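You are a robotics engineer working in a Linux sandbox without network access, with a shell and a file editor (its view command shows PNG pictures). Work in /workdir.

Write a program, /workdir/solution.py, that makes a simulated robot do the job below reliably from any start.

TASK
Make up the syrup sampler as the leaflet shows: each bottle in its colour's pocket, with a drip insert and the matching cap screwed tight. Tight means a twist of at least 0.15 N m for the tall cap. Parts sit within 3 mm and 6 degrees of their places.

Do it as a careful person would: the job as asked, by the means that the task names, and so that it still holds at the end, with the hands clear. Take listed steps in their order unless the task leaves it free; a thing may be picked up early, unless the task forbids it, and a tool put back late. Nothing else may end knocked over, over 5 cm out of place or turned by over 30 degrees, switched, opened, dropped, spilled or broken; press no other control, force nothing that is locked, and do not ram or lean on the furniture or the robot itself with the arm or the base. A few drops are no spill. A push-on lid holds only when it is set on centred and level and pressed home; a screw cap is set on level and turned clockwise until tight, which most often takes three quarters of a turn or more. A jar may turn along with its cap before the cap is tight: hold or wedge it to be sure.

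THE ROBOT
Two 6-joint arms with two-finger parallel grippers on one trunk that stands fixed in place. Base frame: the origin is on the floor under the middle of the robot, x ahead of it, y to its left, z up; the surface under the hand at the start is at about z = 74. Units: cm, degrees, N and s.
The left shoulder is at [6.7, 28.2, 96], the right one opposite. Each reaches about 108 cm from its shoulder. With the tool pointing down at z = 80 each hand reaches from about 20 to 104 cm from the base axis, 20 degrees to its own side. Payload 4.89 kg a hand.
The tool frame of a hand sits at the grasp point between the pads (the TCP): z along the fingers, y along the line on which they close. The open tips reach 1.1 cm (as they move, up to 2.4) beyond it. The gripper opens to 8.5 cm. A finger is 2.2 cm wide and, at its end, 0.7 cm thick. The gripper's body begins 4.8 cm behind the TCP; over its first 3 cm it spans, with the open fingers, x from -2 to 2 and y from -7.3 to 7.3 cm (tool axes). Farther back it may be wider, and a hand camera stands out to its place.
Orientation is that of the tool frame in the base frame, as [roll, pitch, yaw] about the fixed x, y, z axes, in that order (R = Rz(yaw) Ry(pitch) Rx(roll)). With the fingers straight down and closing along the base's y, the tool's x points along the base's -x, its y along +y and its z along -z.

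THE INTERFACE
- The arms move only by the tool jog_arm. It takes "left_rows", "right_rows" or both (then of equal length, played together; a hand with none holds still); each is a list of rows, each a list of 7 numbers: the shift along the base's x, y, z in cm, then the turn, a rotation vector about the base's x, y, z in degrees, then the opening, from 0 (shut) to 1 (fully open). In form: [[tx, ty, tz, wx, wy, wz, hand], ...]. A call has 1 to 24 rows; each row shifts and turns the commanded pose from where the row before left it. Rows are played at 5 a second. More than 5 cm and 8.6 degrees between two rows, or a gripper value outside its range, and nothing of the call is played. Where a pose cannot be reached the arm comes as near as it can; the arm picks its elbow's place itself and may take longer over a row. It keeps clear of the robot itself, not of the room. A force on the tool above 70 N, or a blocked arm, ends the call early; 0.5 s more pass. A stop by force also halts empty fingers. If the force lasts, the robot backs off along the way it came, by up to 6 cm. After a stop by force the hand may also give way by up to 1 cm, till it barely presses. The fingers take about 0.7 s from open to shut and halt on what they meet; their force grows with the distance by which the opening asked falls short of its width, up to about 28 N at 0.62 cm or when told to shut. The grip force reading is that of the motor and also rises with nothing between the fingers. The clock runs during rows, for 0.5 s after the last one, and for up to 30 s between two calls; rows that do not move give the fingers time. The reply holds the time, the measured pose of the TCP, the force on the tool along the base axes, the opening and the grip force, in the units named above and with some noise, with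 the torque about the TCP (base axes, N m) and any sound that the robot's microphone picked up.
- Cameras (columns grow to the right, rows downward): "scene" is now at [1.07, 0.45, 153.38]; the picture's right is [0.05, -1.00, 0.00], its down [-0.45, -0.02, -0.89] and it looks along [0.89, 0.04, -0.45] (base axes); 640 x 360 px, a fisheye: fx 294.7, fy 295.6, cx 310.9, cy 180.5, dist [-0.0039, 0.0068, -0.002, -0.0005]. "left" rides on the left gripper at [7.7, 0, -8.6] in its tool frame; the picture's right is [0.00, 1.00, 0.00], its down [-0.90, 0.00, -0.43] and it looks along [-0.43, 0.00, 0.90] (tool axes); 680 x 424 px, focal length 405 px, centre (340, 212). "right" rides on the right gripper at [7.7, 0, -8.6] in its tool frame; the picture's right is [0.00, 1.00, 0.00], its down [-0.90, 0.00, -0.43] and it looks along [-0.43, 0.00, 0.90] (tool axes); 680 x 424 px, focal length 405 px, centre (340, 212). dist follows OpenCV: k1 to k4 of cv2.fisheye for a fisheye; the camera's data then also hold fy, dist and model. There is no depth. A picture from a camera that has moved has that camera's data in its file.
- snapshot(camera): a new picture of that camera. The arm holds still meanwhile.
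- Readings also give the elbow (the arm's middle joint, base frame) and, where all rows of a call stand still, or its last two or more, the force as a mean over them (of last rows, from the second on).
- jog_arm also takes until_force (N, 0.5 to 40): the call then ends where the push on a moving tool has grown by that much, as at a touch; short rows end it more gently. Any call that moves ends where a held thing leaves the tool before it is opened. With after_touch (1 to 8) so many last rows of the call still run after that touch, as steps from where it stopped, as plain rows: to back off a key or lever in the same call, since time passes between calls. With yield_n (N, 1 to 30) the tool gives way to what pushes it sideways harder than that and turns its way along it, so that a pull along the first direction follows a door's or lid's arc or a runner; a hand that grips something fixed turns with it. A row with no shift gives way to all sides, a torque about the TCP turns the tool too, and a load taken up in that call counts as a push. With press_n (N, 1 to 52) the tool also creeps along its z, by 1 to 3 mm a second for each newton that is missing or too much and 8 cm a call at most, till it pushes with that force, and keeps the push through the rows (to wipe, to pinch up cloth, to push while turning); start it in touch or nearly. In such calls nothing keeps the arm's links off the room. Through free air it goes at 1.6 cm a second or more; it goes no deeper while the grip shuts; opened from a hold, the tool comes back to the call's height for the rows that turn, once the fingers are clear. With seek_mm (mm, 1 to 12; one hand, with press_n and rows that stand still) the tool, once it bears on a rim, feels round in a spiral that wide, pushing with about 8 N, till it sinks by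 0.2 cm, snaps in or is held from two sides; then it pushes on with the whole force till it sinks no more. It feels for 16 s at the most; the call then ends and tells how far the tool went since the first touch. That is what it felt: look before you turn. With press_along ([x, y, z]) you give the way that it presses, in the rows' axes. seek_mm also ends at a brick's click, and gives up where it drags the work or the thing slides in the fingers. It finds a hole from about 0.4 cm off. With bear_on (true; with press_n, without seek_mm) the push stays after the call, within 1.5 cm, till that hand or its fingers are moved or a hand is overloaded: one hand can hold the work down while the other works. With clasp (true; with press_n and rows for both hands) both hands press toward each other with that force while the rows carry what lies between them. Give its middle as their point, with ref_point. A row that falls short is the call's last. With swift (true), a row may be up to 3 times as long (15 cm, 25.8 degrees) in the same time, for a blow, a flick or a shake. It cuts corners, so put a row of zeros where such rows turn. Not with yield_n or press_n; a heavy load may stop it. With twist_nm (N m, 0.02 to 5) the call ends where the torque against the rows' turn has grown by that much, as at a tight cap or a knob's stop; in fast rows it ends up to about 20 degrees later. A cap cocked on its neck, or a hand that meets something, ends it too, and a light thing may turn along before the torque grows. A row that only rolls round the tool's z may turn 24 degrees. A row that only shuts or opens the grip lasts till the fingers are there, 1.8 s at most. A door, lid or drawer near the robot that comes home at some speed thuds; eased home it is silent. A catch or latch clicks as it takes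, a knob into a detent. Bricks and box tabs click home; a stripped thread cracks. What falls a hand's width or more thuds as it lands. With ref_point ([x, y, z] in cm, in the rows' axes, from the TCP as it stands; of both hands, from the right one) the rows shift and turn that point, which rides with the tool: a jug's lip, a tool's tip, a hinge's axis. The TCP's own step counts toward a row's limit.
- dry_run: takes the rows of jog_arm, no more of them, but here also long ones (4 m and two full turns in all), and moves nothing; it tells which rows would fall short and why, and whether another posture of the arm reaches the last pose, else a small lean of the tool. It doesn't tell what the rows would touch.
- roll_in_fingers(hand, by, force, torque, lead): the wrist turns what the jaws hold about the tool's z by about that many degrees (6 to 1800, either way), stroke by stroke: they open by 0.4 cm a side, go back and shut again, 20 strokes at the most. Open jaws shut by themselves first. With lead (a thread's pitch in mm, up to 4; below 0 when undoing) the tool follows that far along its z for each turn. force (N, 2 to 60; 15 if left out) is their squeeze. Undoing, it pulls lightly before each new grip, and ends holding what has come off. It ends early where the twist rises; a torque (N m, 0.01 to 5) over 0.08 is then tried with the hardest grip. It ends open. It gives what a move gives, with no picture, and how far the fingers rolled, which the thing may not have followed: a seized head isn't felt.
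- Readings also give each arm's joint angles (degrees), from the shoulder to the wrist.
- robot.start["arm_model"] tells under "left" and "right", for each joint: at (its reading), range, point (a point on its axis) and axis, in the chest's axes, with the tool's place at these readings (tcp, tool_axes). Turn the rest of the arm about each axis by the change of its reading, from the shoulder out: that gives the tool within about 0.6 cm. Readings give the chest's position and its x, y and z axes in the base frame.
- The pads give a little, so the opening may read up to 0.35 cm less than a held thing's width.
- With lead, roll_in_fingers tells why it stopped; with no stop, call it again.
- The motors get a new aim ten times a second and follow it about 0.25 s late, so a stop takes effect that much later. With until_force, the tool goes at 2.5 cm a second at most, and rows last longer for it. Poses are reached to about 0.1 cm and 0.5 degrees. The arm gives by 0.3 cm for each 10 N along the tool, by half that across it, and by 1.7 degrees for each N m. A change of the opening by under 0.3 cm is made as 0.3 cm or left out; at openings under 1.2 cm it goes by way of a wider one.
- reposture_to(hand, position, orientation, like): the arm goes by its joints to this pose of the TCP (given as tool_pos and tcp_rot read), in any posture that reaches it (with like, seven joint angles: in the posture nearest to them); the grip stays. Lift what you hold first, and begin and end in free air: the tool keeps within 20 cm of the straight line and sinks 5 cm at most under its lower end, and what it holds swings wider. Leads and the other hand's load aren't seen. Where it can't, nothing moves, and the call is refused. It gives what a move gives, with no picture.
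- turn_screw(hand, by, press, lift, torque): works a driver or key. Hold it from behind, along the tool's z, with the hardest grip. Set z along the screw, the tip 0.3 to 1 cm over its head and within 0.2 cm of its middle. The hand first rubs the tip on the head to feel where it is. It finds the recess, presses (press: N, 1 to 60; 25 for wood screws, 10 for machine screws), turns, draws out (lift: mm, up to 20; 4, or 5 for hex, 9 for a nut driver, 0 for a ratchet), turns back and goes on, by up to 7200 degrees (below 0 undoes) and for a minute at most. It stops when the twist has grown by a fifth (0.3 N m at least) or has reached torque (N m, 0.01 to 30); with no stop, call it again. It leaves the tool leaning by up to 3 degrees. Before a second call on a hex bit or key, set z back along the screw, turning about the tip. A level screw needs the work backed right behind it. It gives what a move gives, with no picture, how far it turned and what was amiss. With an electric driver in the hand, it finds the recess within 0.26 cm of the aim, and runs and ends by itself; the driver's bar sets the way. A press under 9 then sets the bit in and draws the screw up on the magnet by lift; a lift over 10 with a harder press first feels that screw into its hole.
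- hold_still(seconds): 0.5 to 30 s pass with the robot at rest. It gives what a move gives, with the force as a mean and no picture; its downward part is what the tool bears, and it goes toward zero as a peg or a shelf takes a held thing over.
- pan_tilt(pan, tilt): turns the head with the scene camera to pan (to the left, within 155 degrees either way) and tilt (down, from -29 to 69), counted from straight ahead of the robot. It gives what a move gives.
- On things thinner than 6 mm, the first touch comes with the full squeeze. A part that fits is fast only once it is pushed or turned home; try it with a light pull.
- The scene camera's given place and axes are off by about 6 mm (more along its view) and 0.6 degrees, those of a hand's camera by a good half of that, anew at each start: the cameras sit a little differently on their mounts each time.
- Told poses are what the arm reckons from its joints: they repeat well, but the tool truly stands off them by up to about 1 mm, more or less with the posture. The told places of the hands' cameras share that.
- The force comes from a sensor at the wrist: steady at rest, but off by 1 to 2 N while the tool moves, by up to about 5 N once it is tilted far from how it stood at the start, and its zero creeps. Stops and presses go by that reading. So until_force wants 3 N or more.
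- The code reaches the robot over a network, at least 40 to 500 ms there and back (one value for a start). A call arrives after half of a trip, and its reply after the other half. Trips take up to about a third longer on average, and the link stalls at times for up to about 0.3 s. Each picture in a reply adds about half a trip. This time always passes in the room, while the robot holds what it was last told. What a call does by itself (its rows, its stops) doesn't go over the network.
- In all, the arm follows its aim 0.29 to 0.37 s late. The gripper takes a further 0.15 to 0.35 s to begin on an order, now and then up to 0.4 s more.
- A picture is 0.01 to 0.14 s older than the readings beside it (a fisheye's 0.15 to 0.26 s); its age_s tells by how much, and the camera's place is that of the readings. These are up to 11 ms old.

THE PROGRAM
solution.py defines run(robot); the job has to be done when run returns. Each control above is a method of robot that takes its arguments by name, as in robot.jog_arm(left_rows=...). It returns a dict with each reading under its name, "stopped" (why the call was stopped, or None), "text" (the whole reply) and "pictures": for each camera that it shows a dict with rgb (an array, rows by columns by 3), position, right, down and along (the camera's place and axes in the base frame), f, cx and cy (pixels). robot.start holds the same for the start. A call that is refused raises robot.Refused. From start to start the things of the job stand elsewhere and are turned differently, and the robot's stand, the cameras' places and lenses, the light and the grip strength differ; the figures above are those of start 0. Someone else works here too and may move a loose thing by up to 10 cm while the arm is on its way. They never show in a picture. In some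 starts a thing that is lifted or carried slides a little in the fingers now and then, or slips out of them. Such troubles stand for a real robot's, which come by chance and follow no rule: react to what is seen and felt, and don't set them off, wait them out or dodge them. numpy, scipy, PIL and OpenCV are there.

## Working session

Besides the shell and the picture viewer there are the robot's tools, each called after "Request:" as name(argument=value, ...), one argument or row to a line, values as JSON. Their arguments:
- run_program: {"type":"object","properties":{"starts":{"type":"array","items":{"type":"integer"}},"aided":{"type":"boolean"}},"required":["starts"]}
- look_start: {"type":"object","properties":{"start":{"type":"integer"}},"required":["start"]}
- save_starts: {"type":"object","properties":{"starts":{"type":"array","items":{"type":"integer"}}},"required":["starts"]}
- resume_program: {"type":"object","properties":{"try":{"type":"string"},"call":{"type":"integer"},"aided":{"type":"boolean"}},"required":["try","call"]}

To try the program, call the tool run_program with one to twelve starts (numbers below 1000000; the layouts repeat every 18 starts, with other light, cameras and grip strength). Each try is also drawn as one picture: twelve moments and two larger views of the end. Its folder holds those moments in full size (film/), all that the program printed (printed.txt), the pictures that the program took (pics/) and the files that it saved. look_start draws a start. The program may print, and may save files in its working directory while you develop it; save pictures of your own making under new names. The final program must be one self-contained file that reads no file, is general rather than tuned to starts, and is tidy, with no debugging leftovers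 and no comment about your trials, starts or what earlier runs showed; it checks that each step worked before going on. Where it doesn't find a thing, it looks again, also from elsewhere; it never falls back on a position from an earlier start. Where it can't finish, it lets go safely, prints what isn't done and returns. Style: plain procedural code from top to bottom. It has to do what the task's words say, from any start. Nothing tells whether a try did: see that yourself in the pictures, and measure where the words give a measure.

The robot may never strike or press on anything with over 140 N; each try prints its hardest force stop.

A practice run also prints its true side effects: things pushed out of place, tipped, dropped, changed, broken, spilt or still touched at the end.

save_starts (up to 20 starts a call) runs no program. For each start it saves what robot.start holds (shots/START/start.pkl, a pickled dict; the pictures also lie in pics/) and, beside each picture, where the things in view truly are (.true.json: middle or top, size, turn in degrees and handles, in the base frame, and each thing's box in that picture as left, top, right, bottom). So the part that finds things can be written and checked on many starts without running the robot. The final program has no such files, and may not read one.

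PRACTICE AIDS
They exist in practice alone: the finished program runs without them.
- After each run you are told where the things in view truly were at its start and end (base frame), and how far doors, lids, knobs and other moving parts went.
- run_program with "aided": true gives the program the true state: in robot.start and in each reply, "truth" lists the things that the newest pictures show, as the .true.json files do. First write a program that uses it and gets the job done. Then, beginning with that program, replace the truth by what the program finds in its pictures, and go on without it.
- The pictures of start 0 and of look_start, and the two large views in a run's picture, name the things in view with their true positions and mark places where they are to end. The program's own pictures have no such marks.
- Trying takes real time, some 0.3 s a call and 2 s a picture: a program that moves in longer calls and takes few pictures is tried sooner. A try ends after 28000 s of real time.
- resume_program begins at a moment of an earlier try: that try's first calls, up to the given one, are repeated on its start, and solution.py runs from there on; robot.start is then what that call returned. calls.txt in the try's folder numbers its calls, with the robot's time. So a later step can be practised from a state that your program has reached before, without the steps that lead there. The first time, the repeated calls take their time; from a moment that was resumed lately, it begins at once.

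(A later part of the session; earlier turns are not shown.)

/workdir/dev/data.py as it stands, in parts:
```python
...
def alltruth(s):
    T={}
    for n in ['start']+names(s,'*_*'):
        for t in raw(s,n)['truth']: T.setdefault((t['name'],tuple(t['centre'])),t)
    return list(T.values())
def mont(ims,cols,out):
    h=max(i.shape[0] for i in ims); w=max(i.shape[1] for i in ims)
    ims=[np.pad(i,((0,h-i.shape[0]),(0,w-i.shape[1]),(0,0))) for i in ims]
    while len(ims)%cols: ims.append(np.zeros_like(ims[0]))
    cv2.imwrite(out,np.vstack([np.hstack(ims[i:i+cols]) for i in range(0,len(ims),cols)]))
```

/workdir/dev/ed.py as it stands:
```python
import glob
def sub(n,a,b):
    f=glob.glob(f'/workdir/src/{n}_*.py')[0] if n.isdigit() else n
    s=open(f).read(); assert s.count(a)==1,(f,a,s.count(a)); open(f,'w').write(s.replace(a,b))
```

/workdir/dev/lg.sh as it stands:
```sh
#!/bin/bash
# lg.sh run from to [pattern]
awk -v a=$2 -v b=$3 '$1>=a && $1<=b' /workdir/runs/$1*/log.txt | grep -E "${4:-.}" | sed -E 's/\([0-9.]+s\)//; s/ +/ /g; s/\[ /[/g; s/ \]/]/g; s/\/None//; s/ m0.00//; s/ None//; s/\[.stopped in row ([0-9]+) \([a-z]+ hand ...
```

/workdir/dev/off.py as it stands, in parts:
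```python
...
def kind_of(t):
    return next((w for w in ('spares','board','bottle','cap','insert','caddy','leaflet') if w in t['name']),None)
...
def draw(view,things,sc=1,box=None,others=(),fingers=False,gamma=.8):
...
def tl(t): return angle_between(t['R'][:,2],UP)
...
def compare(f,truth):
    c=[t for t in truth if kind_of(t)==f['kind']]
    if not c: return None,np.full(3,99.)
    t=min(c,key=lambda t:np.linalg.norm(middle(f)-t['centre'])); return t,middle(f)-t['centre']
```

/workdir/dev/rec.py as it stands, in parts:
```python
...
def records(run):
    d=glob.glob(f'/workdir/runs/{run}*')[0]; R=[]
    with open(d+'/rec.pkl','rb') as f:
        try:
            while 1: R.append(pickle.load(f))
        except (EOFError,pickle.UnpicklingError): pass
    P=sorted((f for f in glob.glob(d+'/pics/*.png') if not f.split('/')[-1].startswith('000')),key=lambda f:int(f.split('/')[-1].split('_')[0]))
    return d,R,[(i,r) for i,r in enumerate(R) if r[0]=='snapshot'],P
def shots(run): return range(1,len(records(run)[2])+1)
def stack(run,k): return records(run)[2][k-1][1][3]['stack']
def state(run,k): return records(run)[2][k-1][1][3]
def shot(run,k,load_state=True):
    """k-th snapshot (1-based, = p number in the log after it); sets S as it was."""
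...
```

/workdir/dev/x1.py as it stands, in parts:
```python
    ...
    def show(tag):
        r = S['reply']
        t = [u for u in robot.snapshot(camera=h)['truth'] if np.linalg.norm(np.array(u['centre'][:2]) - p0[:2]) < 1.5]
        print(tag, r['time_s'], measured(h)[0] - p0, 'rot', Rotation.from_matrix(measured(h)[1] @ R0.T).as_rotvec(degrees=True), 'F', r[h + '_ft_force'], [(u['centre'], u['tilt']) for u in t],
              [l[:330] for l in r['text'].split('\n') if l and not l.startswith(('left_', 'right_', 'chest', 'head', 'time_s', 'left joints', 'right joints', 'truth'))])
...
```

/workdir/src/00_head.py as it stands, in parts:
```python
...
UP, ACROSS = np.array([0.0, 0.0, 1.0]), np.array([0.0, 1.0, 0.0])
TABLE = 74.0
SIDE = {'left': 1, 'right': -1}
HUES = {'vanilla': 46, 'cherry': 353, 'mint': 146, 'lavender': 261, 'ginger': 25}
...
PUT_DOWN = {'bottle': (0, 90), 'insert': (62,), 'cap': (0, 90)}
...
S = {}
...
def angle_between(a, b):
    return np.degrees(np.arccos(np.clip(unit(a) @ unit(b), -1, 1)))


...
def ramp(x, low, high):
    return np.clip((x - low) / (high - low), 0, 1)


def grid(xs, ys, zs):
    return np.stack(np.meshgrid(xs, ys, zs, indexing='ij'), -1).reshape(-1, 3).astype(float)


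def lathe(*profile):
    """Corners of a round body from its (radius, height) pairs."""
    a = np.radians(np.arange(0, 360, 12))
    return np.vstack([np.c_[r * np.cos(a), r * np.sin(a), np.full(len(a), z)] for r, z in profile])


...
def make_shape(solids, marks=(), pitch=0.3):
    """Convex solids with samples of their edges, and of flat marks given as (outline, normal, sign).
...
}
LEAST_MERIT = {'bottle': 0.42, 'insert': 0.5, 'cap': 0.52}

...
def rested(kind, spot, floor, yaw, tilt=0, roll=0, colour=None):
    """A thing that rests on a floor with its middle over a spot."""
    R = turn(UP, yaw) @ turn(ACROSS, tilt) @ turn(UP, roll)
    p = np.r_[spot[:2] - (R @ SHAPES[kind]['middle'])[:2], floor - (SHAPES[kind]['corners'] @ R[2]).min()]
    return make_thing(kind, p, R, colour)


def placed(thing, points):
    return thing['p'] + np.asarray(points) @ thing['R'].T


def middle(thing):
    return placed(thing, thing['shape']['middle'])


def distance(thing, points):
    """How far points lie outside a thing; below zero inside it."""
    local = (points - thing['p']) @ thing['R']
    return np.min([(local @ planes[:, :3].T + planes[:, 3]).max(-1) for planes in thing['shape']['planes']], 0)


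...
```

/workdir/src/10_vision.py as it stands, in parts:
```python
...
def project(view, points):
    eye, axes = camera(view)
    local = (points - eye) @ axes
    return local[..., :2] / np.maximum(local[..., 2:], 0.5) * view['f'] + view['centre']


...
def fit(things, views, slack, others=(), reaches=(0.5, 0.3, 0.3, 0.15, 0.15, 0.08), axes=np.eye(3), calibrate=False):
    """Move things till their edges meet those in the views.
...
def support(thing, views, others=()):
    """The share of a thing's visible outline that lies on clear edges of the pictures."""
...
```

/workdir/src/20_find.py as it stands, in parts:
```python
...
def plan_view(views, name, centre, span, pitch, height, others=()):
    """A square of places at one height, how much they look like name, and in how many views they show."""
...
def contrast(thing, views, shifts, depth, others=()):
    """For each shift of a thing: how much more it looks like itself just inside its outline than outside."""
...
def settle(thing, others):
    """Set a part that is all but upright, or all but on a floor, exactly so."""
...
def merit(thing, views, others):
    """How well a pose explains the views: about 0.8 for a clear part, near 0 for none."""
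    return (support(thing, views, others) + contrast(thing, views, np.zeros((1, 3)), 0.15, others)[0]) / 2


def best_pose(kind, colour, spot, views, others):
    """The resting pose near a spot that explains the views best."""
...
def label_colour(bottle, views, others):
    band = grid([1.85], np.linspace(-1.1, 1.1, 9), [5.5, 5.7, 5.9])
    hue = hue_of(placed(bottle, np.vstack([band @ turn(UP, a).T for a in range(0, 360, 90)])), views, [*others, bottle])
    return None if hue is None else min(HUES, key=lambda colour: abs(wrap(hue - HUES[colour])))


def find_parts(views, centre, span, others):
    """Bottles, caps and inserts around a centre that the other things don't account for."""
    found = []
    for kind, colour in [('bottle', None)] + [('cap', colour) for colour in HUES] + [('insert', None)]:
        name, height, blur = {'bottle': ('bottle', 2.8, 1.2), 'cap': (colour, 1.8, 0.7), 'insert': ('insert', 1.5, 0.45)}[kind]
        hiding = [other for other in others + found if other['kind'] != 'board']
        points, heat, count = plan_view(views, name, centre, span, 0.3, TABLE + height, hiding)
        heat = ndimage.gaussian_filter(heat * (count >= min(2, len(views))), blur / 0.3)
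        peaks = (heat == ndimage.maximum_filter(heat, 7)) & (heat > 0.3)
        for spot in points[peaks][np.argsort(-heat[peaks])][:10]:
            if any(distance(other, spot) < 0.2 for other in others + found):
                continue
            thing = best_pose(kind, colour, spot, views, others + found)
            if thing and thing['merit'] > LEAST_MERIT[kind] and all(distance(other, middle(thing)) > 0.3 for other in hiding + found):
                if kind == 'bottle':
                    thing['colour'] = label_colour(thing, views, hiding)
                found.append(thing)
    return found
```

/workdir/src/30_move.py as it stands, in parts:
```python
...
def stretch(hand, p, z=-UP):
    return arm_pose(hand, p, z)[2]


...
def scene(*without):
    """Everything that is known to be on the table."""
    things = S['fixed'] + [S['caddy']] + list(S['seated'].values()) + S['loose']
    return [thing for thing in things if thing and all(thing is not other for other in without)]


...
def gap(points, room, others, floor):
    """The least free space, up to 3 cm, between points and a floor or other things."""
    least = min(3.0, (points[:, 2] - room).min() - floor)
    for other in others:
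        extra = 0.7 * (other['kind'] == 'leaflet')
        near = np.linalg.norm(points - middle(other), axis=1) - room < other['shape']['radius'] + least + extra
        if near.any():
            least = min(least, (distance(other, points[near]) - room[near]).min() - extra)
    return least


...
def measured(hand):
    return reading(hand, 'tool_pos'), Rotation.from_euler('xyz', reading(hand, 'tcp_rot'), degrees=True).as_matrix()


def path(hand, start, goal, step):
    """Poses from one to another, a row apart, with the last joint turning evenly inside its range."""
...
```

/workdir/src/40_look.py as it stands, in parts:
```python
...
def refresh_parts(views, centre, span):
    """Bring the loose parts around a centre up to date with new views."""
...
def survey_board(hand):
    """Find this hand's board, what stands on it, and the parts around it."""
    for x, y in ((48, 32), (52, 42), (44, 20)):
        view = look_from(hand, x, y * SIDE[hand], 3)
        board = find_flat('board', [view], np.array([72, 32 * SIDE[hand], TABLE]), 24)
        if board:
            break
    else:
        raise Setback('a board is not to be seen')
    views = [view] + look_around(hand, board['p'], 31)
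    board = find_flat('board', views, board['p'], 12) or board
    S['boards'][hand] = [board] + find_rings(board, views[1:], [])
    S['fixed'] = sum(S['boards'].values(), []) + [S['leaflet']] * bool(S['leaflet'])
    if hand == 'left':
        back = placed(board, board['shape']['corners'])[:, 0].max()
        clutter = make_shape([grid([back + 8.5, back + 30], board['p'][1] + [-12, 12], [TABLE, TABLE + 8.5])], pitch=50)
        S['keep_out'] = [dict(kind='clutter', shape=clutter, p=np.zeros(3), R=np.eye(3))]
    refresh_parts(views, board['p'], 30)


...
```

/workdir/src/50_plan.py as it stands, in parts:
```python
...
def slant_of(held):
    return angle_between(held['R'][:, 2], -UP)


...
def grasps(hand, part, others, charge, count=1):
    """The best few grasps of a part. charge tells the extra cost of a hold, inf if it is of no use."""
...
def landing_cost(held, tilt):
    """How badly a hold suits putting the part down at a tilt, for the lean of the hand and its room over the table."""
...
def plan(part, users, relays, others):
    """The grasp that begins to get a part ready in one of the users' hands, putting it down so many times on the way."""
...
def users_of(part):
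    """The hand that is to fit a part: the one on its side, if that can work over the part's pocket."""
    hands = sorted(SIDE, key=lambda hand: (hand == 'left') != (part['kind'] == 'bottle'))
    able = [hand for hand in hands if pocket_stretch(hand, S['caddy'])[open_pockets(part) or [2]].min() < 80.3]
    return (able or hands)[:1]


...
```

View /workdir/runs/015_start111/film.png

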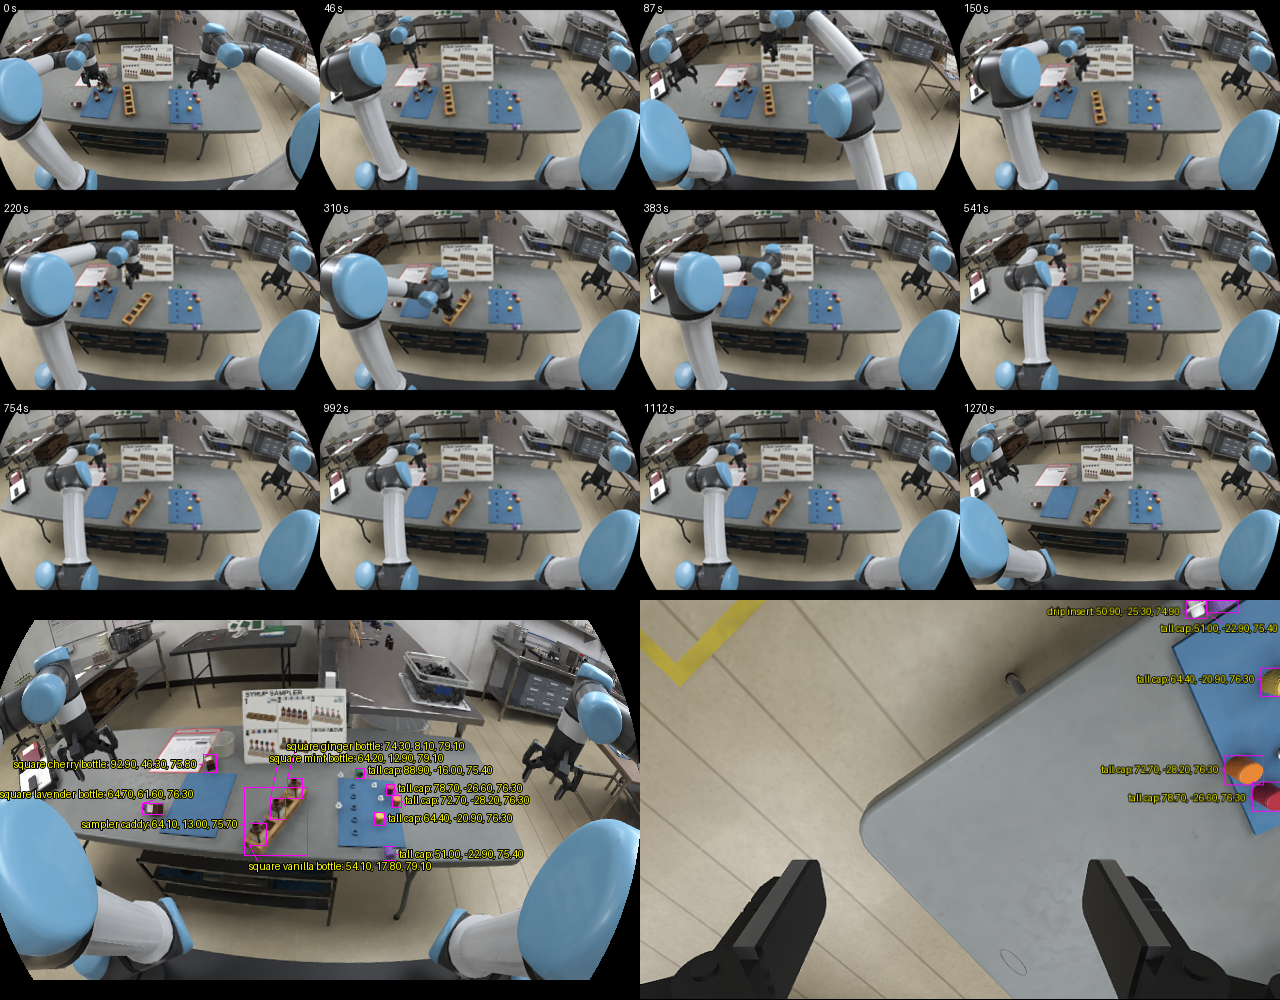

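```bash
cd /workdir; cat > tmp/e6.py <<'EOF'
import sys; sys.path.insert(0,'/workdir/dev')
from ed import sub
sub('40',"""    S['loose'] = []
    for thing in found:
        thing['views'] = views
        settle(thing, steady)
""","""    S['loose'] = []
    for thing in found:
        settle(thing, steady)
""")
sub('40','''    """Bring the loose parts around a centre up to date with new views."""''','''    """Bring the loose parts around a centre up to date with new views. Gives those that the views show."""''')
sub('40',"""            S['loose'].append(thing)
""","""            S['loose'].append(thing)
    return [thing for thing in S['loose'] if any(thing is seen for seen in found)]
""")
sub('60',"""    refresh_parts(views, centre, 7)
    alike = [thing for thing in S['loose'] if thing['kind'] == part['kind'] and thing['views'] is views
             and np.linalg.norm(middle(thing) - centre) < 3]
""","""    alike = [thing for thing in refresh_parts(views, centre, 7)
             if thing['kind'] == part['kind'] and np.linalg.norm(middle(thing) - centre) < 3]
""")
sub('60',"S['loose'].append(dict(part, merit=0, views=None))","S['loose'].append(dict(part, merit=0))")
sub('60',"S['loose'].append(dict(part, views=None))","S['loose'].append(part)")
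sub('60',"part['merit'] < 0.35:","part['merit'] < 0.55:")
EOF
python3 tmp/e6.py; dev/lg.sh 015_start111 0 260 'SETBACK|survey|clear_way|inspect|^ +(bottle|cap|insert)' | head -20; grep -A6 -m1 survey_board runs/015_start111/log.txt | sed -E 's/ +/ /g'; cat > dev/p3.py <<'EOF'
exec(open('/workdir/dev/rec.py').read())
def planning_state(run,k):
    v=shot(run,k); B=[t for t in S['fixed'] if t['kind']=='board']
    S['boards']={'left':[B[0]],'right':[B[1]]}; board=B[0]
    back = placed(board, board['shape']['corners'])[:, 0].max()
    clutter = make_shape([grid([back + 8.5, back + 30], board['p'][1] + [-12, 12], [TABLE, TABLE + 8.5])], pitch=50)
    S['keep_out'] = [dict(kind='clutter', shape=clutter, p=np.zeros(3), R=np.eye(3))]; S['aim']={h:measured(h) for h in SIDE}; S['turn']=v['hand']
    return v
if __name__=='__main__' and len(sys.argv)>3:
  v=planning_state(sys.argv[1],int(sys.argv[2]))
  for t in S['loose']:
    if t['kind']!=sys.argv[3]: continue
    print(t['colour'],middle(t),'axis',t['R'][:,2],'x',t['R'][:,0],'stretch',[round(stretch(h,middle(t)),1) for h in SIDE],'ko',distance(S['keep_out'][0],middle(t)))
    for h in SIDE:
        for nm,ch in [('any',lambda held:0)]+[(tilt,lambda held,tilt=tilt:landing_cost(held,tilt)) for tilt in PUT_DOWN[t['kind']]]:
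            print(' ',h,nm,[(round(g['cost'],1),round(slant_of(g['held'])),g['held']['width'],round(angle_between(g['R'][:,2],-UP))) for g in grasps(h,t,scene(t),ch,3)])
    for r in range(4):
        t0=time.time(); print(' relays',r,bool(plan(t,users_of(t),r,scene(t))),round(time.time()-t0,1))
EOF
python3 dev/p3.py 015_start111 80 bottle
```

```text
 26 p11 45.9 survey_board -> [70.71 43.62 74.] rings 0
 48 p21 103.6 survey_board -> [69.74 -18.36 74.] rings 5
 56 p24 137.7 SETBACK the caddy is no longer where it was @ pick
 101 p40 231.0 inspect -> bottle/ginger [70.9 45.46 79.1] tilt 0 m0.74 [err [-0.1 -0.04 0.] tilt 0 gin] was [70.9 45.42 79.1]; loose 14 
 128 p48 282.7 inspect -> bottle/vanilla [81.23 45.84 79.1] tilt 0 m0.87 [err [-0.07 -0.06 0.] tilt 0 van] was [81.21 45.78 79.1]; loose 13 
 155 p56 333.5 inspect -> bottle/mint [80.12 37.95 79.1] tilt 0 m0.84 [err [-0.08 -0.05 0.] tilt 0 min] was [80.14 37.87 79.1]; loose 12 
 176 p62 382.4 clear_way bottle/cherry [92.84 46.17 75.85] tilt 91 m0.61 [err [28.14 -15.43 -0.45] tilt 90 lav]
 180 p64 389.7 inspect -> bottle/cherry [92.87 46.31 75.85] tilt 91 m0.64 [err [-0.03 0.01 0.05] tilt 90 che] was [92.84 46.17 75.85]; loose 11 
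 180 p64 389.7 SETBACK the bottle can not be grasped where it is @ clear_way
 188 p67 406.6 clear_way bottle/cherry [92.83 46.25 75.85] tilt 91 m0.65 [err [-0.07 -0.05 0.05] tilt 90 che]
 192 p69 418.8 inspect -> bottle/cherry [92.88 46.27 75.85] tilt 91 m0.63 [err [-0.02 -0.03 0.05] tilt 90 che] was [92.83 46.25 75.85]; loose 11 
 192 p69 418.8 SETBACK the bottle can not be grasped where it is @ clear_way
 200 p72 436.8 clear_way bottle/cherry [92.85 46.25 75.84] tilt 91 m0.67 [err [-0.05 -0.05 0.04] tilt 90 che]
 204 p74 449.8 inspect -> bottle/cherry [92.83 46.28 75.85] tilt 91 m0.63 [err [-0.07 -0.02 0.05] tilt 90 che] was [92.85 46.25 75.84]; loose 11 
 204 p74 449.8 SETBACK the bottle can not be grasped where it is @ clear_way
 212 p77 467.8 clear_way bottle/cherry [92.83 46.26 75.85] tilt 91 m0.66 [err [-0.07 -0.04 0.05] tilt 90 che]
 216 p79 480.2 inspect -> bottle/cherry [92.87 46.28 75.84] tilt 91 m0.63 [err [-0.03 -0.02 0.04] tilt 90 che] was [92.83 46.26 75.85]; loose 11 
 216 p79 480.2 SETBACK the bottle can not be grasped where it is @ clear_way
 224 p82 498.0 clear_way bottle/cherry [92.84 46.24 75.85] tilt 91 m0.66 [err [-0.06 -0.06 0.05] tilt 90 che]
 228 p84 510.1 inspect -> bottle/cherry [92.86 46.3 75.84] tilt 91 m0.63 [err [-0.04 -0. 0.04] tilt 90 che] was [92.84 46.24 75.85]; loose 11 
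 26 p11 45.9 survey_board -> [70.71 43.62 74. ] rings 0
 bottle/ginger [70.9 45.42 79.1 ] tilt 0 m0.79 [err [-0.1 -0.08 0. ] tilt 0 gin]
 bottle/vanilla [81.21 45.78 79.1 ] tilt 0 m0.75 [err [-0.09 -0.12 0. ] tilt 0 van]
 bottle/mint [80.07 37.87 79.1 ] tilt 0 m0.73 [err [-0.13 -0.13 0. ] tilt 0 min]
 bottle/cherry [92.84 46.17 75.85] tilt 91 m0.61 [err [-0.06 -0.13 0.05] tilt 90 che] (14.1s)
 39 p17 82.9 calibrate -> right mount [ 0.13 0.2 -0.38] caddy/None [71.71 21.19 75.7 ] tilt 0 m0.00 [err [ 0.01 -0.11 -0. ] tilt 0] leaflet (array([104.91, 10.65, 74. ]), array([ 1. , 0.09, -0. ])) (0.8s)
 48 p21 103.6 survey_board -> [ 69.74 -18.36 74. ] rings 5
cherry [92.87 46.28 75.84] axis [ 0.87  0.49 -0.02] x [-0.02 -0.   -1.  ] stretch [76.0, 113.2] ko 2.5607974768944217
  left any []
  left 0 []
  left 90 []
  right any []
  right 0 []
  right 90 []
 relays 0 False 0.0
 relays 1 False 0.1
 relays 2 False 0.1
 relays 3 False 0.1
```

```bash
cd /workdir; cat > tmp/a7.py <<'EOF'
exec(open('/workdir/dev/rec.py').read())
T=[]
for run,k in (('015_start111',8),('015_start111',9),('015_start111',10),('015_start111',64)):
    v=shot(run,k); T.append(draw(v,[],1,gamma=.8))
mont(T,2,'/workdir/tmp/a.png')
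for s in sorted(RUNS):
    A=alltruth(s); b=next(t for t in A if t['name']=='bottle board')
    print(s%18,b['yaw'],[(t['name'][:12],(np.array(t['centre'])-b['centre'])[:2],t['size'],t['yaw']) for t in A if not any(w in t['name'] for w in ('bottle','cap','insert','caddy','leaflet'))][:3])
EOF
python3 tmp/a7.py | cut -c1-230
```

```text
1 -91.0 [('deli cup', array([31. , -1.5]), [11.2, 10.7, 7.6], 0.0), ('spares board', array([  2.4, -37.1]), [22.0, 32.0, 0.8], -91.0)]
2 -91.0 [('spares board', array([  2.4, -37.1]), [22.0, 32.0, 0.8], -91.0), ('white guide ', array([ 55.7, -47.7]), [6.0, 4.5, 12.5], 0.0)]
3 -91.0 [('deli cup', array([31. , -1.5]), [11.2, 10.7, 7.6], 0.0), ('white guide ', array([ 55.7, -47.7]), [6.0, 4.5, 12.5], 0.0), ('spares board', array([  2.4, -37.1]), [22.0, 32.0, 0.8], -91.0)]
4 -91.0 [('spares board', array([  2.4, -37.1]), [22.0, 32.0, 0.8], -91.0)]
5 -90.0 [('scrap tray', array([-3. , 20.2]), [12.0, 12.0, 2.5], -91.0), ('deli cup', array([30.7, -2.3]), [11.2, 10.7, 7.6], 0.0), ('syrup pump', array([ 2.4, -9.9]), [16.0, 22.7, 11.2], -91.0)]
6 -91.0 []
7 -85.0 [('spares board', array([  1.6, -38.7]), [22.0, 32.0, 0.8], -91.0), ('white guide ', array([ 54.9, -49.3]), [6.0, 4.5, 12.5], 0.0)]
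8 -91.0 [('spares board', array([  2.4, -37.1]), [22.0, 32.0, 0.8], -91.0)]
9 -91.0 [('spares board', array([  2.1, -37.6]), [22.0, 32.0, 0.8], -91.0), ('syrup pump', array([ 2.4, -9.6]), [16.0, 22.7, 11.2], -91.0)]
10 -91.0 [('spares board', array([  2.4, -37.1]), [22.0, 32.0, 0.8], -91.0)]
11 -88.0 []
13 -91.0 [('deli cup', array([31. , -1.5]), [11.2, 10.7, 7.6], 0.0), ('spares board', array([  2.4, -37.1]), [22.0, 32.0, 0.8], -91.0)]
14 -91.0 [('spares board', array([  2.4, -37.1]), [22.0, 32.0, 0.8], -91.0)]
15 -90.0 [('deli cup', array([31.1, -0.9]), [11.2, 10.7, 7.6], 0.0), ('spares board', array([  2.5, -36.5]), [22.0, 32.0, 0.8], -91.0), ('white guide ', array([ 55.8, -47.1]), [6.0, 4.5, 12.5], 0.0)]
16 -91.0 [('spares board', array([  2.4, -37.1]), [22.0, 32.0, 0.8], -91.0), ('white guide ', array([ 55.7, -47.7]), [6.0, 4.5, 12.5], 0.0)]
17 -91.0 [('syrup pump', array([ 2.7, -9.1]), [16.0, 22.7, 11.2], -91.0), ('deli cup', array([31. , -1.5]), [11.2, 10.7, 7.6], 0.0), ('spares board', array([  2.4, -37.1]), [22.0, 32.0, 0.8], -91.0)]
```

View /workdir/tmp/a.png

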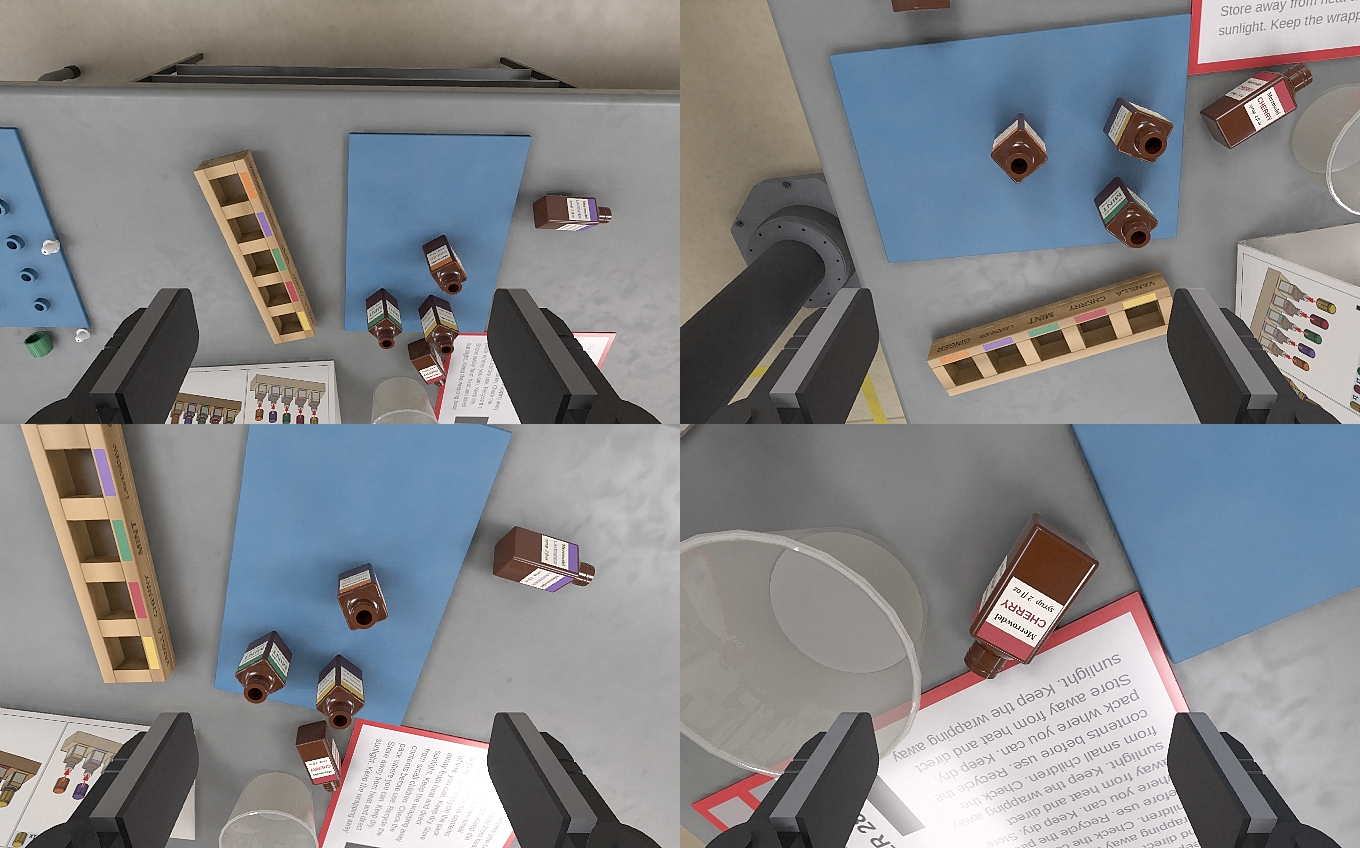

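```bash
cd /workdir; cat > tmp/a8.py <<'EOF'
exec(open('/workdir/dev/rec.py').read())
run='015_start111'
V=[shot(run,k) for k in (8,9,10,11)]
B=[t for t in S['fixed']]+[S['caddy']]; st=state(run,12); shot(run,12); B=S['fixed']+[S['caddy']]
spot=np.array([64.7,61.6,76.8]); hiding=[o for o in B if o['kind']!='board']
pts,heat,count=plan_view(V,'bottle',spot,4,.3,TABLE+2.8,hiding); print(ndimage.gaussian_filter(heat*(count>=2),4).max(),count.max())
t=best_pose('bottle',None,spot,V,B); print(t and (middle(t),t['R'],t['merit'],support(t,V),[support(t,[v]) for v in V]))
T=[draw(v,[t],3,(project(v,spot),np.array([70,70])),gamma=.6) for v in (V[0],V[2],V[3])]
cup=dict(kind='cup',shape=make_shape([lathe((4.3,0),(5.35,7.6))],[(lathe((5.1,7.6)),UP,-1)],.5),p=np.array([101.7,42.1,74]),R=np.eye(3),colour=None)
for k in (63,64,9):
    v=shot(run,k); T.append(draw(v,[cup],1 if k>9 else 2,(project(v,middle(cup)+2*UP),np.array([210,210] if k>9 else [105,105])),gamma=.8))
mont(T,3,'/workdir/tmp/a.png')
EOF
python3 tmp/a8.py
```

```text
0.9176048703581406 4
(array([64.66, 61.56, 76.38]), array([[-0.71, -0.7 ,  0.06],
       [ 0.03,  0.05,  1.  ],
       [-0.7 ,  0.71, -0.01]]), 0.49854333135987217, 0.6581321733671859, [0.6139776527531335, 0.37327050634704656, 0.6880225144824149, 0.6527020471688133])
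```

View /workdir/tmp/a.png

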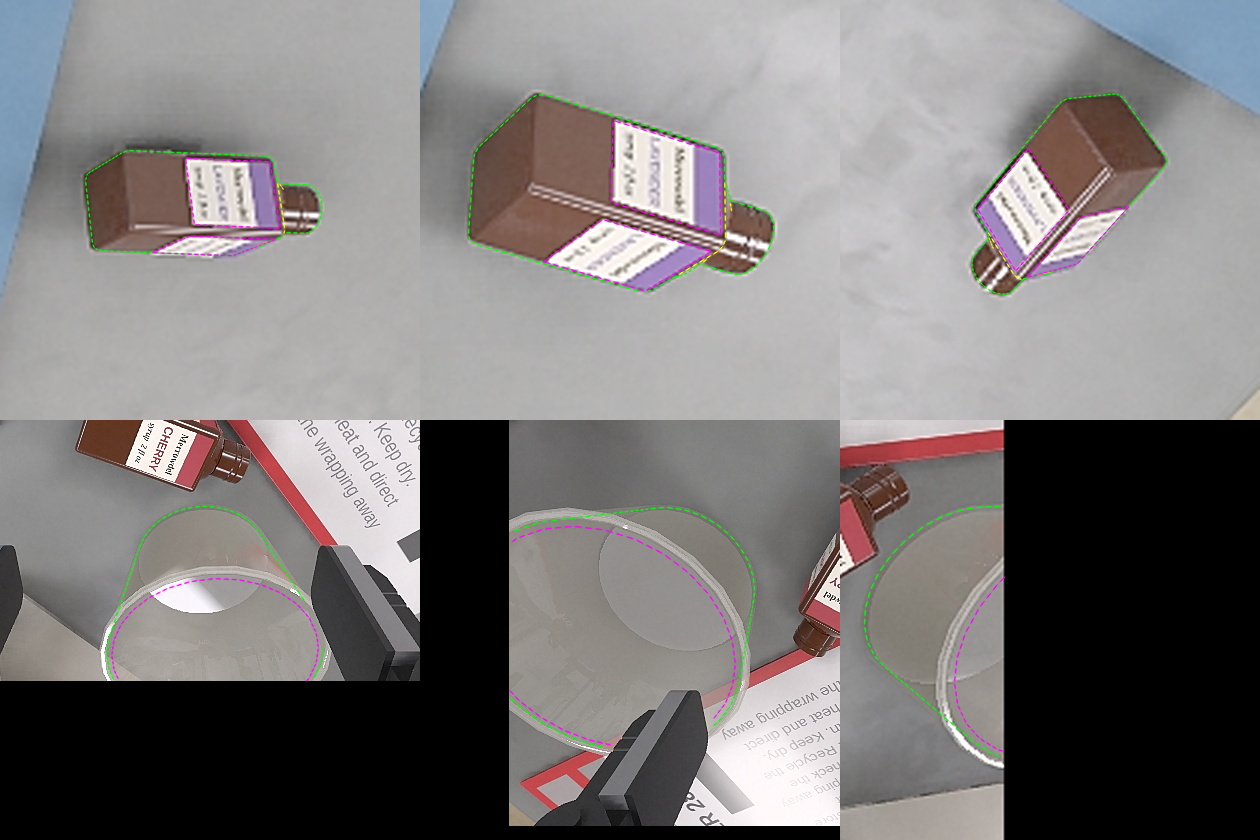

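```bash
cd /workdir; cat > tmp/a8.py <<'EOF'
exec(open('/workdir/dev/rec.py').read())
run='015_start111'
V=[shot(run,k) for k in (8,9,10,11)]
shot(run,12); B=S['fixed']+[S['caddy']]
bp=best_pose
def best_pose(kind,colour,spot,views,others):
    t=bp(kind,colour,spot,views,others); print(kind,colour,spot,t and (middle(t),round(t['merit'],2),round(support(t,views),2))); return t
F=find_parts(V,B[0]['p'],30,B)
v=V[2]; m=v['maps']['bottle']; hsv=cv2.cvtColor(v['rgb'],cv2.COLOR_RGB2HSV); print(hsv[125:140:5,500:535:8].reshape(-1,3),np.median(hsv[...,2]))
mont([(255*np.dstack([v['maps']['bottle']]*3)).astype(np.uint8) for v in V[1:3]],2,'/workdir/tmp/a.png')
EOF
python3 tmp/a8.py
```

```text
bottle None [64.41 58.02 76.8 ] (array([63.9 , 56.66, 78.3 ]), 0.2, 0.24)
bottle None [89.61 44.82 76.8 ] (array([92.84, 46.17, 75.76]), 0.61, 0.75)
bottle None [48.21 28.02 76.8 ] (array([48.65, 25.48, 76.02]), 0.18, 0.28)
bottle None [81.21 37.62 76.8 ] (array([80.07, 37.87, 79.08]), 0.73, 0.82)
bottle None [71.31 45.72 76.8 ] (array([70.9 , 45.42, 79.09]), 0.79, 0.8)
bottle None [82.41 46.02 76.8 ] (array([81.21, 45.78, 79.06]), 0.75, 0.83)
bottle None [79.71 28.92 76.8 ] (array([81.84, 26.3 , 75.81]), 0.25, 0.32)
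bottle None [47.31 35.22 76.8 ] None
bottle None [70.41 26.22 76.8 ] (array([70.69, 23.43, 75.85]), 0.23, 0.27)
bottle None [60.81 23.52 76.8 ] (array([60.32, 20.51, 75.74]), 0.2, 0.25)
cap vanilla [47.31 13.62 75.8 ] None
cap cherry [92.31 49.02 75.8 ] (array([93.86, 48.04, 74.66]), 0.45, 0.41)
cap cherry [87.51 49.32 75.8 ] (array([88.13, 50.61, 75.39]), 0.35, 0.39)
cap cherry [100.71  49.02  75.8 ] (array([101.08,  50.37,  75.45]), 0.3, 0.3)
cap cherry [89.31 49.02 75.8 ] (array([88.13, 50.61, 75.39]), 0.35, 0.39)
cap cherry [86.91 59.22 75.8 ] (array([88.34, 58.  , 75.46]), 0.18, 0.23)
cap cherry [86.91 55.02 75.8 ] (array([88.22, 54.82, 75.41]), 0.25, 0.33)
cap cherry [90.81 73.62 75.8 ] None
cap cherry [88.11 73.62 75.8 ] (array([88.89, 72.11, 75.46]), 0.32, 0.39)
cap lavender [65.01 64.62 75.8 ] (array([65.34, 63.35, 75.48]), 0.3, 0.41)
insert None [89.01 72.42 75.5 ] (array([88.95, 72.82, 74.91]), 0.27, 0.34)
insert None [88.41 51.12 75.5 ] (array([88.65, 50.84, 74.9 ]), 0.29, 0.31)
insert None [94.11 20.82 75.5 ] (array([94.62, 19.74, 75.04]), 0.35, 0.41)
insert None [94.71 13.62 75.5 ] (array([95.17, 14.12, 74.92]), 0.32, 0.31)
insert None [93.81 26.82 75.5 ] (array([94.3 , 26.11, 74.92]), 0.28, 0.26)
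insert None [93.51 29.52 75.5 ] (array([94.19, 29.6 , 74.91]), 0.39, 0.4)
insert None [94.41 17.22 75.5 ] (array([94.93, 17.18, 75.04]), 0.37, 0.47)
insert None [94.11 23.22 75.5 ] (array([94.46, 23.67, 74.92]), 0.34, 0.31)
insert None [64.41 62.82 75.5 ] (array([64.23, 63.76, 75.03]), 0.36, 0.48)
insert None [88.11 61.92 75.5 ] (array([88.46, 61.35, 74.9 ]), 0.22, 0.24)
[[ 15.21   0.46  51.67]
 [ 15.09   0.57  55.8 ]
 [ 14.32   0.45  83.7 ]
 [ 14.75   0.45  80.6 ]
 [ 15.56   0.48  79.57]
 [ 14.56   0.46  53.73]
 [ 14.05   0.51  58.9 ]
 [ 11.81   0.5   81.63]
 [ 15.52   0.47  82.67]
 [ 12.78   0.47  79.57]
 [ 13.42   0.47  56.83]
 [ 17.9    0.64  57.87]
 [ 13.56   0.27 149.83]
 [  7.33   0.22 146.73]
 [ 14.75   0.49  82.67]] 145.7
```

View /workdir/tmp/a.png

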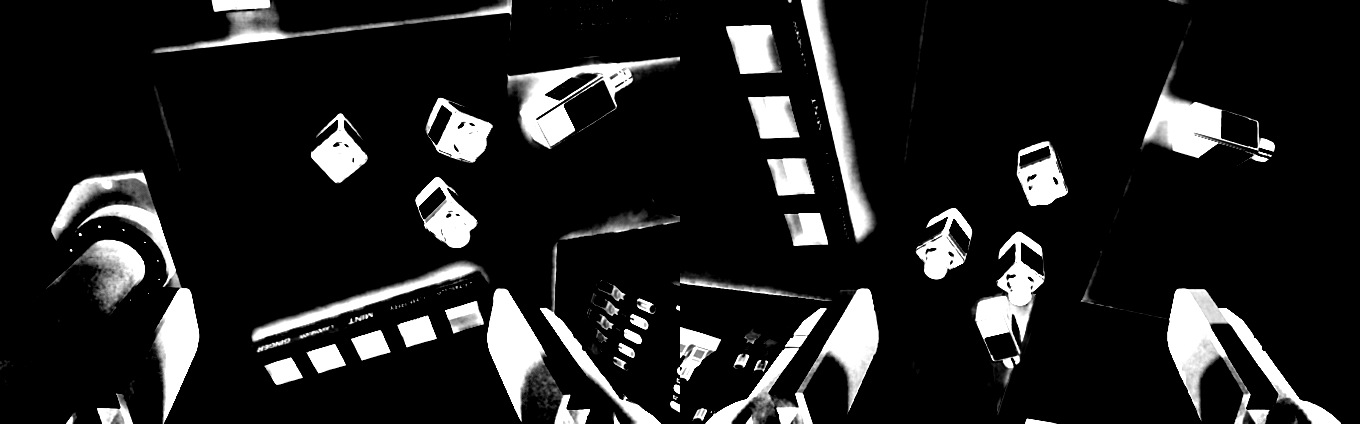

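```bash
cd /workdir; cat > tmp/e7.py <<'EOF'
import sys; sys.path.insert(0,'/workdir/dev')
from ed import sub
sub('10',"ramp(brighter, 0.75, 0.55) * (1 - blue)),","ramp(brighter, 0.75, 0.55) * (1 - blue) * np.maximum(on_board, ramp(brighter, 0.9, 0.2) ** 2)),")
sub('10',"""        'leaflet': np.log(value + 20) * 3,
""","""        'leaflet': np.log(value + 20) * 3,
        'cup': np.log(value + 20) * 6,
""")
sub('20',"{'bottle': (3, 0.5),","{'bottle': (4, 0.5),")
sub('20',"[:10]:","[:12]:")
sub('00',"""    'leaflet': make_shape(""","""    'cup': make_shape([lathe((4.3, 0), (5.55, 7.6))], [(lathe((5.22, 7.6)), UP, -1), (lathe((5.55, 7.6)), UP, 1)], 0.6),
    'leaflet': make_shape(""")
sub('20',"def floors(",'''def find_cup(views, centre, others):
    """The clear cup that may stand behind the bottles, by its bright rim."""
    steps = np.arange(-12, 12.1, 0.25)
    cup, shifts = rested('cup', centre, TABLE, 0), grid(steps, steps, [0])
    unmasked = [dict(view, free=np.pad(view['free'], 0)) for view in views]
    cup['p'] = cup['p'] + shifts[contrast(cup, unmasked, shifts, 0.16).argmax()]
    fit([cup], views, [0.3, 0.3, 1e-3, 1e-3, 1e-3, 1e-3], others, reaches=(0.2, 0.1))
    return cup


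def floors(''')
EOF
python3 tmp/e7.py; cat > dev/t11.py <<'EOF'
exec(open('/workdir/dev/rec.py').read())
def surveys(run):
    ks=[k for k in shots(run) if 'survey_board' in stack(run,k)]
    for h in SIDE:
        kk=[k for k in ks if records(run)[2][k-1][1][1]['camera']==h][-4:]
        if kk:
            V=[shot(run,k) for k in kk]; shot(run,kk[-1]+1); yield h,V
for d in sorted(glob.glob('/workdir/runs/'+sys.argv[1]+'*'))[int(sys.argv[2])::2]:
    run=d.split('/')[-1]; line=f'{run[4:]} L{int(run.split("start")[1])%18}'
    for h,V in surveys(run):
        B=S['fixed']+[S['caddy']]; bd=[t for t in B if t['kind']=='board'][h=='right']; t0=time.process_time()
        F=find_parts(V,bd['p'],30,B)
        T={(u['name'],tuple(u['centre'])):u for v in V for u in v['truth'] if kind_of(u) in (('bottle',) if h=='left' else ('cap','insert'))}
        line+=f' | {h[0]} {len(F)}/{len(T)} {time.process_time()-t0:.0f}s min '+' '.join(f"{min([f['merit'] for f in F if f['kind']==k],default=0):.2f}" for k in (('bottle',) if h=='left' else ('cap','insert')))
        A=[u for v in V for u in v['truth']]
        for u in T.values():
            if not any(f['kind']==kind_of(u) and np.linalg.norm(middle(f)-u['centre'])<.6 and abs(tl(f)-u['tilt'])<12 for f in F): line+=f" MISS {u['name'][-8:]} {u['centre']} t{u['tilt']}"
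        for f in F:
            if np.linalg.norm(compare(f,A)[1])>.6: line+=f" FALSE {f['kind']} {middle(f)} {f['merit']:.2f}"
        if h=='left':
            c=find_cup(V,bd['p']+[30,0,0],F); line+=f" cup {(c['p']-bd['p'])[:2]} s{support(c,V,F):.2f} c{contrast(c,V,np.zeros((1,3)),.16)[0]:.2f}"
    print(line,flush=True)
EOF
(python3 dev/t11.py 015 0 & python3 dev/t11.py 015 1; wait) 2>&1 | sort
```

```text
start108 L0 | l 5/5 12s min 0.68 cup [29.24 -1.  ] s0.59 c0.41 | r 10/10 10s min 0.69 0.81
start109 L1 | l 5/5 12s min 0.72 cup [30.8  -1.54] s0.64 c0.47 | r 10/10 8s min 0.73 0.80
start110 L2 | l 5/5 11s min 0.68 cup [30.79 -1.65] s0.63 c0.48 | r 10/10 9s min 0.64 0.68
start111 L3 | l 5/5 11s min 0.49 cup [30.73 -1.71] s0.66 c0.55 | r 10/10 7s min 0.67 0.72
start112 L4 | l 5/5 12s min 0.67 cup [30.72 -1.68] s0.61 c0.48 | r 10/10 8s min 0.71 0.72
start113 L5 | l 4/5 11s min 0.52 MISS a bottle [86.5, 28.5, 79.1] t0 cup [30.45 -2.3 ] s0.61 c0.50 | r 10/10 9s min 0.66 0.72
start114 L6 | l 5/5 13s min 0.62 cup [30.72 -1.5 ] s0.57 c0.45 | r 10/10 9s min 0.66 0.81
start115 L7 | l 5/5 10s min 0.71 cup [29.98 -3.01] s0.72 c0.55 | r 10/10 9s min 0.57 0.81
start116 L8 | l 5/5 10s min 0.67 cup [30.77 -1.46] s0.63 c0.41 | r 10/10 8s min 0.68 0.56
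start117 L9 | l 5/5 11s min 0.61 cup [30.53 -1.93] s0.66 c0.52 | r 10/10 9s min 0.55 0.78
start118 L10 | l 5/5 12s min 0.47 cup [30.79 -1.56] s0.62 c0.49 | r 10/10 9s min 0.59 0.80
start119 L11 | l 5/5 10s min 0.65 cup [30.68 -1.81] s0.61 c0.52 | r 10/10 8s min 0.57 0.77
```

```bash
cd /workdir; cat > tmp/e8.py <<'EOF'
import sys; sys.path.insert(0,'/workdir/dev')
from ed import sub
sub('20',"""    unmasked = [dict(view, free=np.pad(view['free'], 0)) for view in views]
    cup['p'] = cup['p'] + shifts[contrast(cup, unmasked, shifts, 0.16).argmax()]
    fit([cup], views, [0.3, 0.3, 1e-3, 1e-3, 1e-3, 1e-3], others, reaches=(0.2, 0.1))
    return cup
""","""    cup['p'] = cup['p'] + shifts[contrast(cup, views, shifts, 0.16).argmax()]
    fit([cup], views, [0.3, 0.3, 1e-3, 1e-3, 1e-3, 1e-3], reaches=(0.2, 0.1))
    return [cup] if merit(cup, views, []) > 0.3 else []
""")
sub('20',"def find_cup(views, centre, others):","def find_cups(views, centre):")
s=open('/workdir/src/20_find.py').read()
a=s.index('def find_parts(')
s=s[:a]+'''def likely_spots(kind, colour, views, centre, span, hiding):
    """The places around a centre that look most like a kind of part."""
    name, height, blur = {'bottle': ('bottle', 2.8, 1.2), 'cap': (colour, 1.8, 0.7), 'insert': ('insert', 1.5, 0.45)}[kind]
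    points, heat, count = plan_view(views, name, centre, span, 0.3, TABLE + height, hiding)
    heat = ndimage.gaussian_filter(heat * (count >= min(2, len(views))), blur / 0.3)
    peaks = (heat == ndimage.maximum_filter(heat, 7)) & (heat > 0.3)
    return points[peaks][np.argsort(-heat[peaks])][:12]


def find_parts(views, centre, span, others):
    """Bottles, caps and inserts around a centre that the other things don't account for."""
    found, barren = [], []
    for kind, colour in [('bottle', None)] * 2 + [('cap', colour) for colour in HUES] + [('insert', None)]:
        hiding = [other for other in others + found if other['kind'] != 'board']
        for spot in likely_spots(kind, colour, views, centre, span, hiding):
            if any(distance(other, spot) < 0.2 for other in others + found) or (kind, *spot) in barren:
                continue
            thing = best_pose(kind, colour, spot, views, others + found)
            if thing and thing['merit'] > LEAST_MERIT[kind] and all(distance(other, middle(thing)) > 0.3 for other in hiding + found):
                thing['colour'] = label_colour(thing, views, hiding) if kind == 'bottle' else colour
                found.append(thing)
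            elif kind == 'bottle':
                barren.append((kind, *spot))
    return found


'''
open('/workdir/src/20_find.py','w').write(s)
sub('00',"{'bottle': 0.42,","{'bottle': 0.38,")
sub('40',"""    S['fixed'] = sum(S['boards'].values(), []) + [S['leaflet']] * bool(S['leaflet'])
    if hand == 'left':
        back = placed(board, board['shape']['corners'])[:, 0].max()
        clutter = make_shape([grid([back + 8.5, back + 30], board['p'][1] + [-12, 12], [TABLE, TABLE + 8.5])], pitch=50)
        S['keep_out'] = [dict(kind='clutter', shape=clutter, p=np.zeros(3), R=np.eye(3))]
""","""    S['fixed'] += S['boards'][hand] + (find_cups(views, board['p'] + [30, 0, 0]) if hand == 'left' else [])
""")
sub('30',"extra = 0.7 * (other['kind'] == 'leaflet')","extra = {'leaflet': 0.7, 'cup': 0.3}.get(other['kind'], 0)")
sub('dev/t11.py',"""            c=find_cup(V,bd['p']+[30,0,0],F); line+=f" cup {(c['p']-bd['p'])[:2]} s{support(c,V,F):.2f} c{contrast(c,V,np.zeros((1,3)),.16)[0]:.2f}\"""","""            line+=f" cup {len(find_cups(V,bd['p']+[30,0,0]))} {len(find_cups(V,bd['p']+[-5,22,0]))}\"""")
sub('dev/p3.py',"""    back = placed(board, board['shape']['corners'])[:, 0].max()
    clutter = make_shape([grid([back + 8.5, back + 30], board['p'][1] + [-12, 12], [TABLE, TABLE + 8.5])], pitch=50)
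    S['keep_out'] = [dict(kind='clutter', shape=clutter, p=np.zeros(3), R=np.eye(3))]; ""","""    if not any(t['kind']=='cup' for t in S['fixed']): S['fixed'].append(rested('cup',board['p']+[31,-1.5,0],TABLE,0))
    """)
sub('dev/p3.py',",'ko',distance(S['keep_out'][0],middle(t))","")
EOF
python3 tmp/e8.py; (python3 dev/t11.py 015_start113 0 & python3 dev/p3.py 015_start111 80 bottle; wait)
```

```text
cherry [92.87 46.28 75.84] axis [ 0.87  0.49 -0.02] x [-0.02 -0.   -1.  ] stretch [76.0, 113.2]
  left any [(3.5, 130, 3.6, 39), (3.5, 120, 3.6, 29), (4.0, 130, 3.6, 39)]
  left 0 []
  left 90 [(4.0, 120, 3.6, 29), (4.4, 130, 3.6, 39), (4.5, 120, 3.6, 29)]
  right any []
  right 0 []
  right 90 []
 relays 0 False 0.0
 relays 1 False 0.5
 relays 2 True 0.3
 relays 3 True 0.4
start113 L5 | l 5/5 12s min 0.52 cup 1 0 | r 10/10 9s min 0.66 0.72
```

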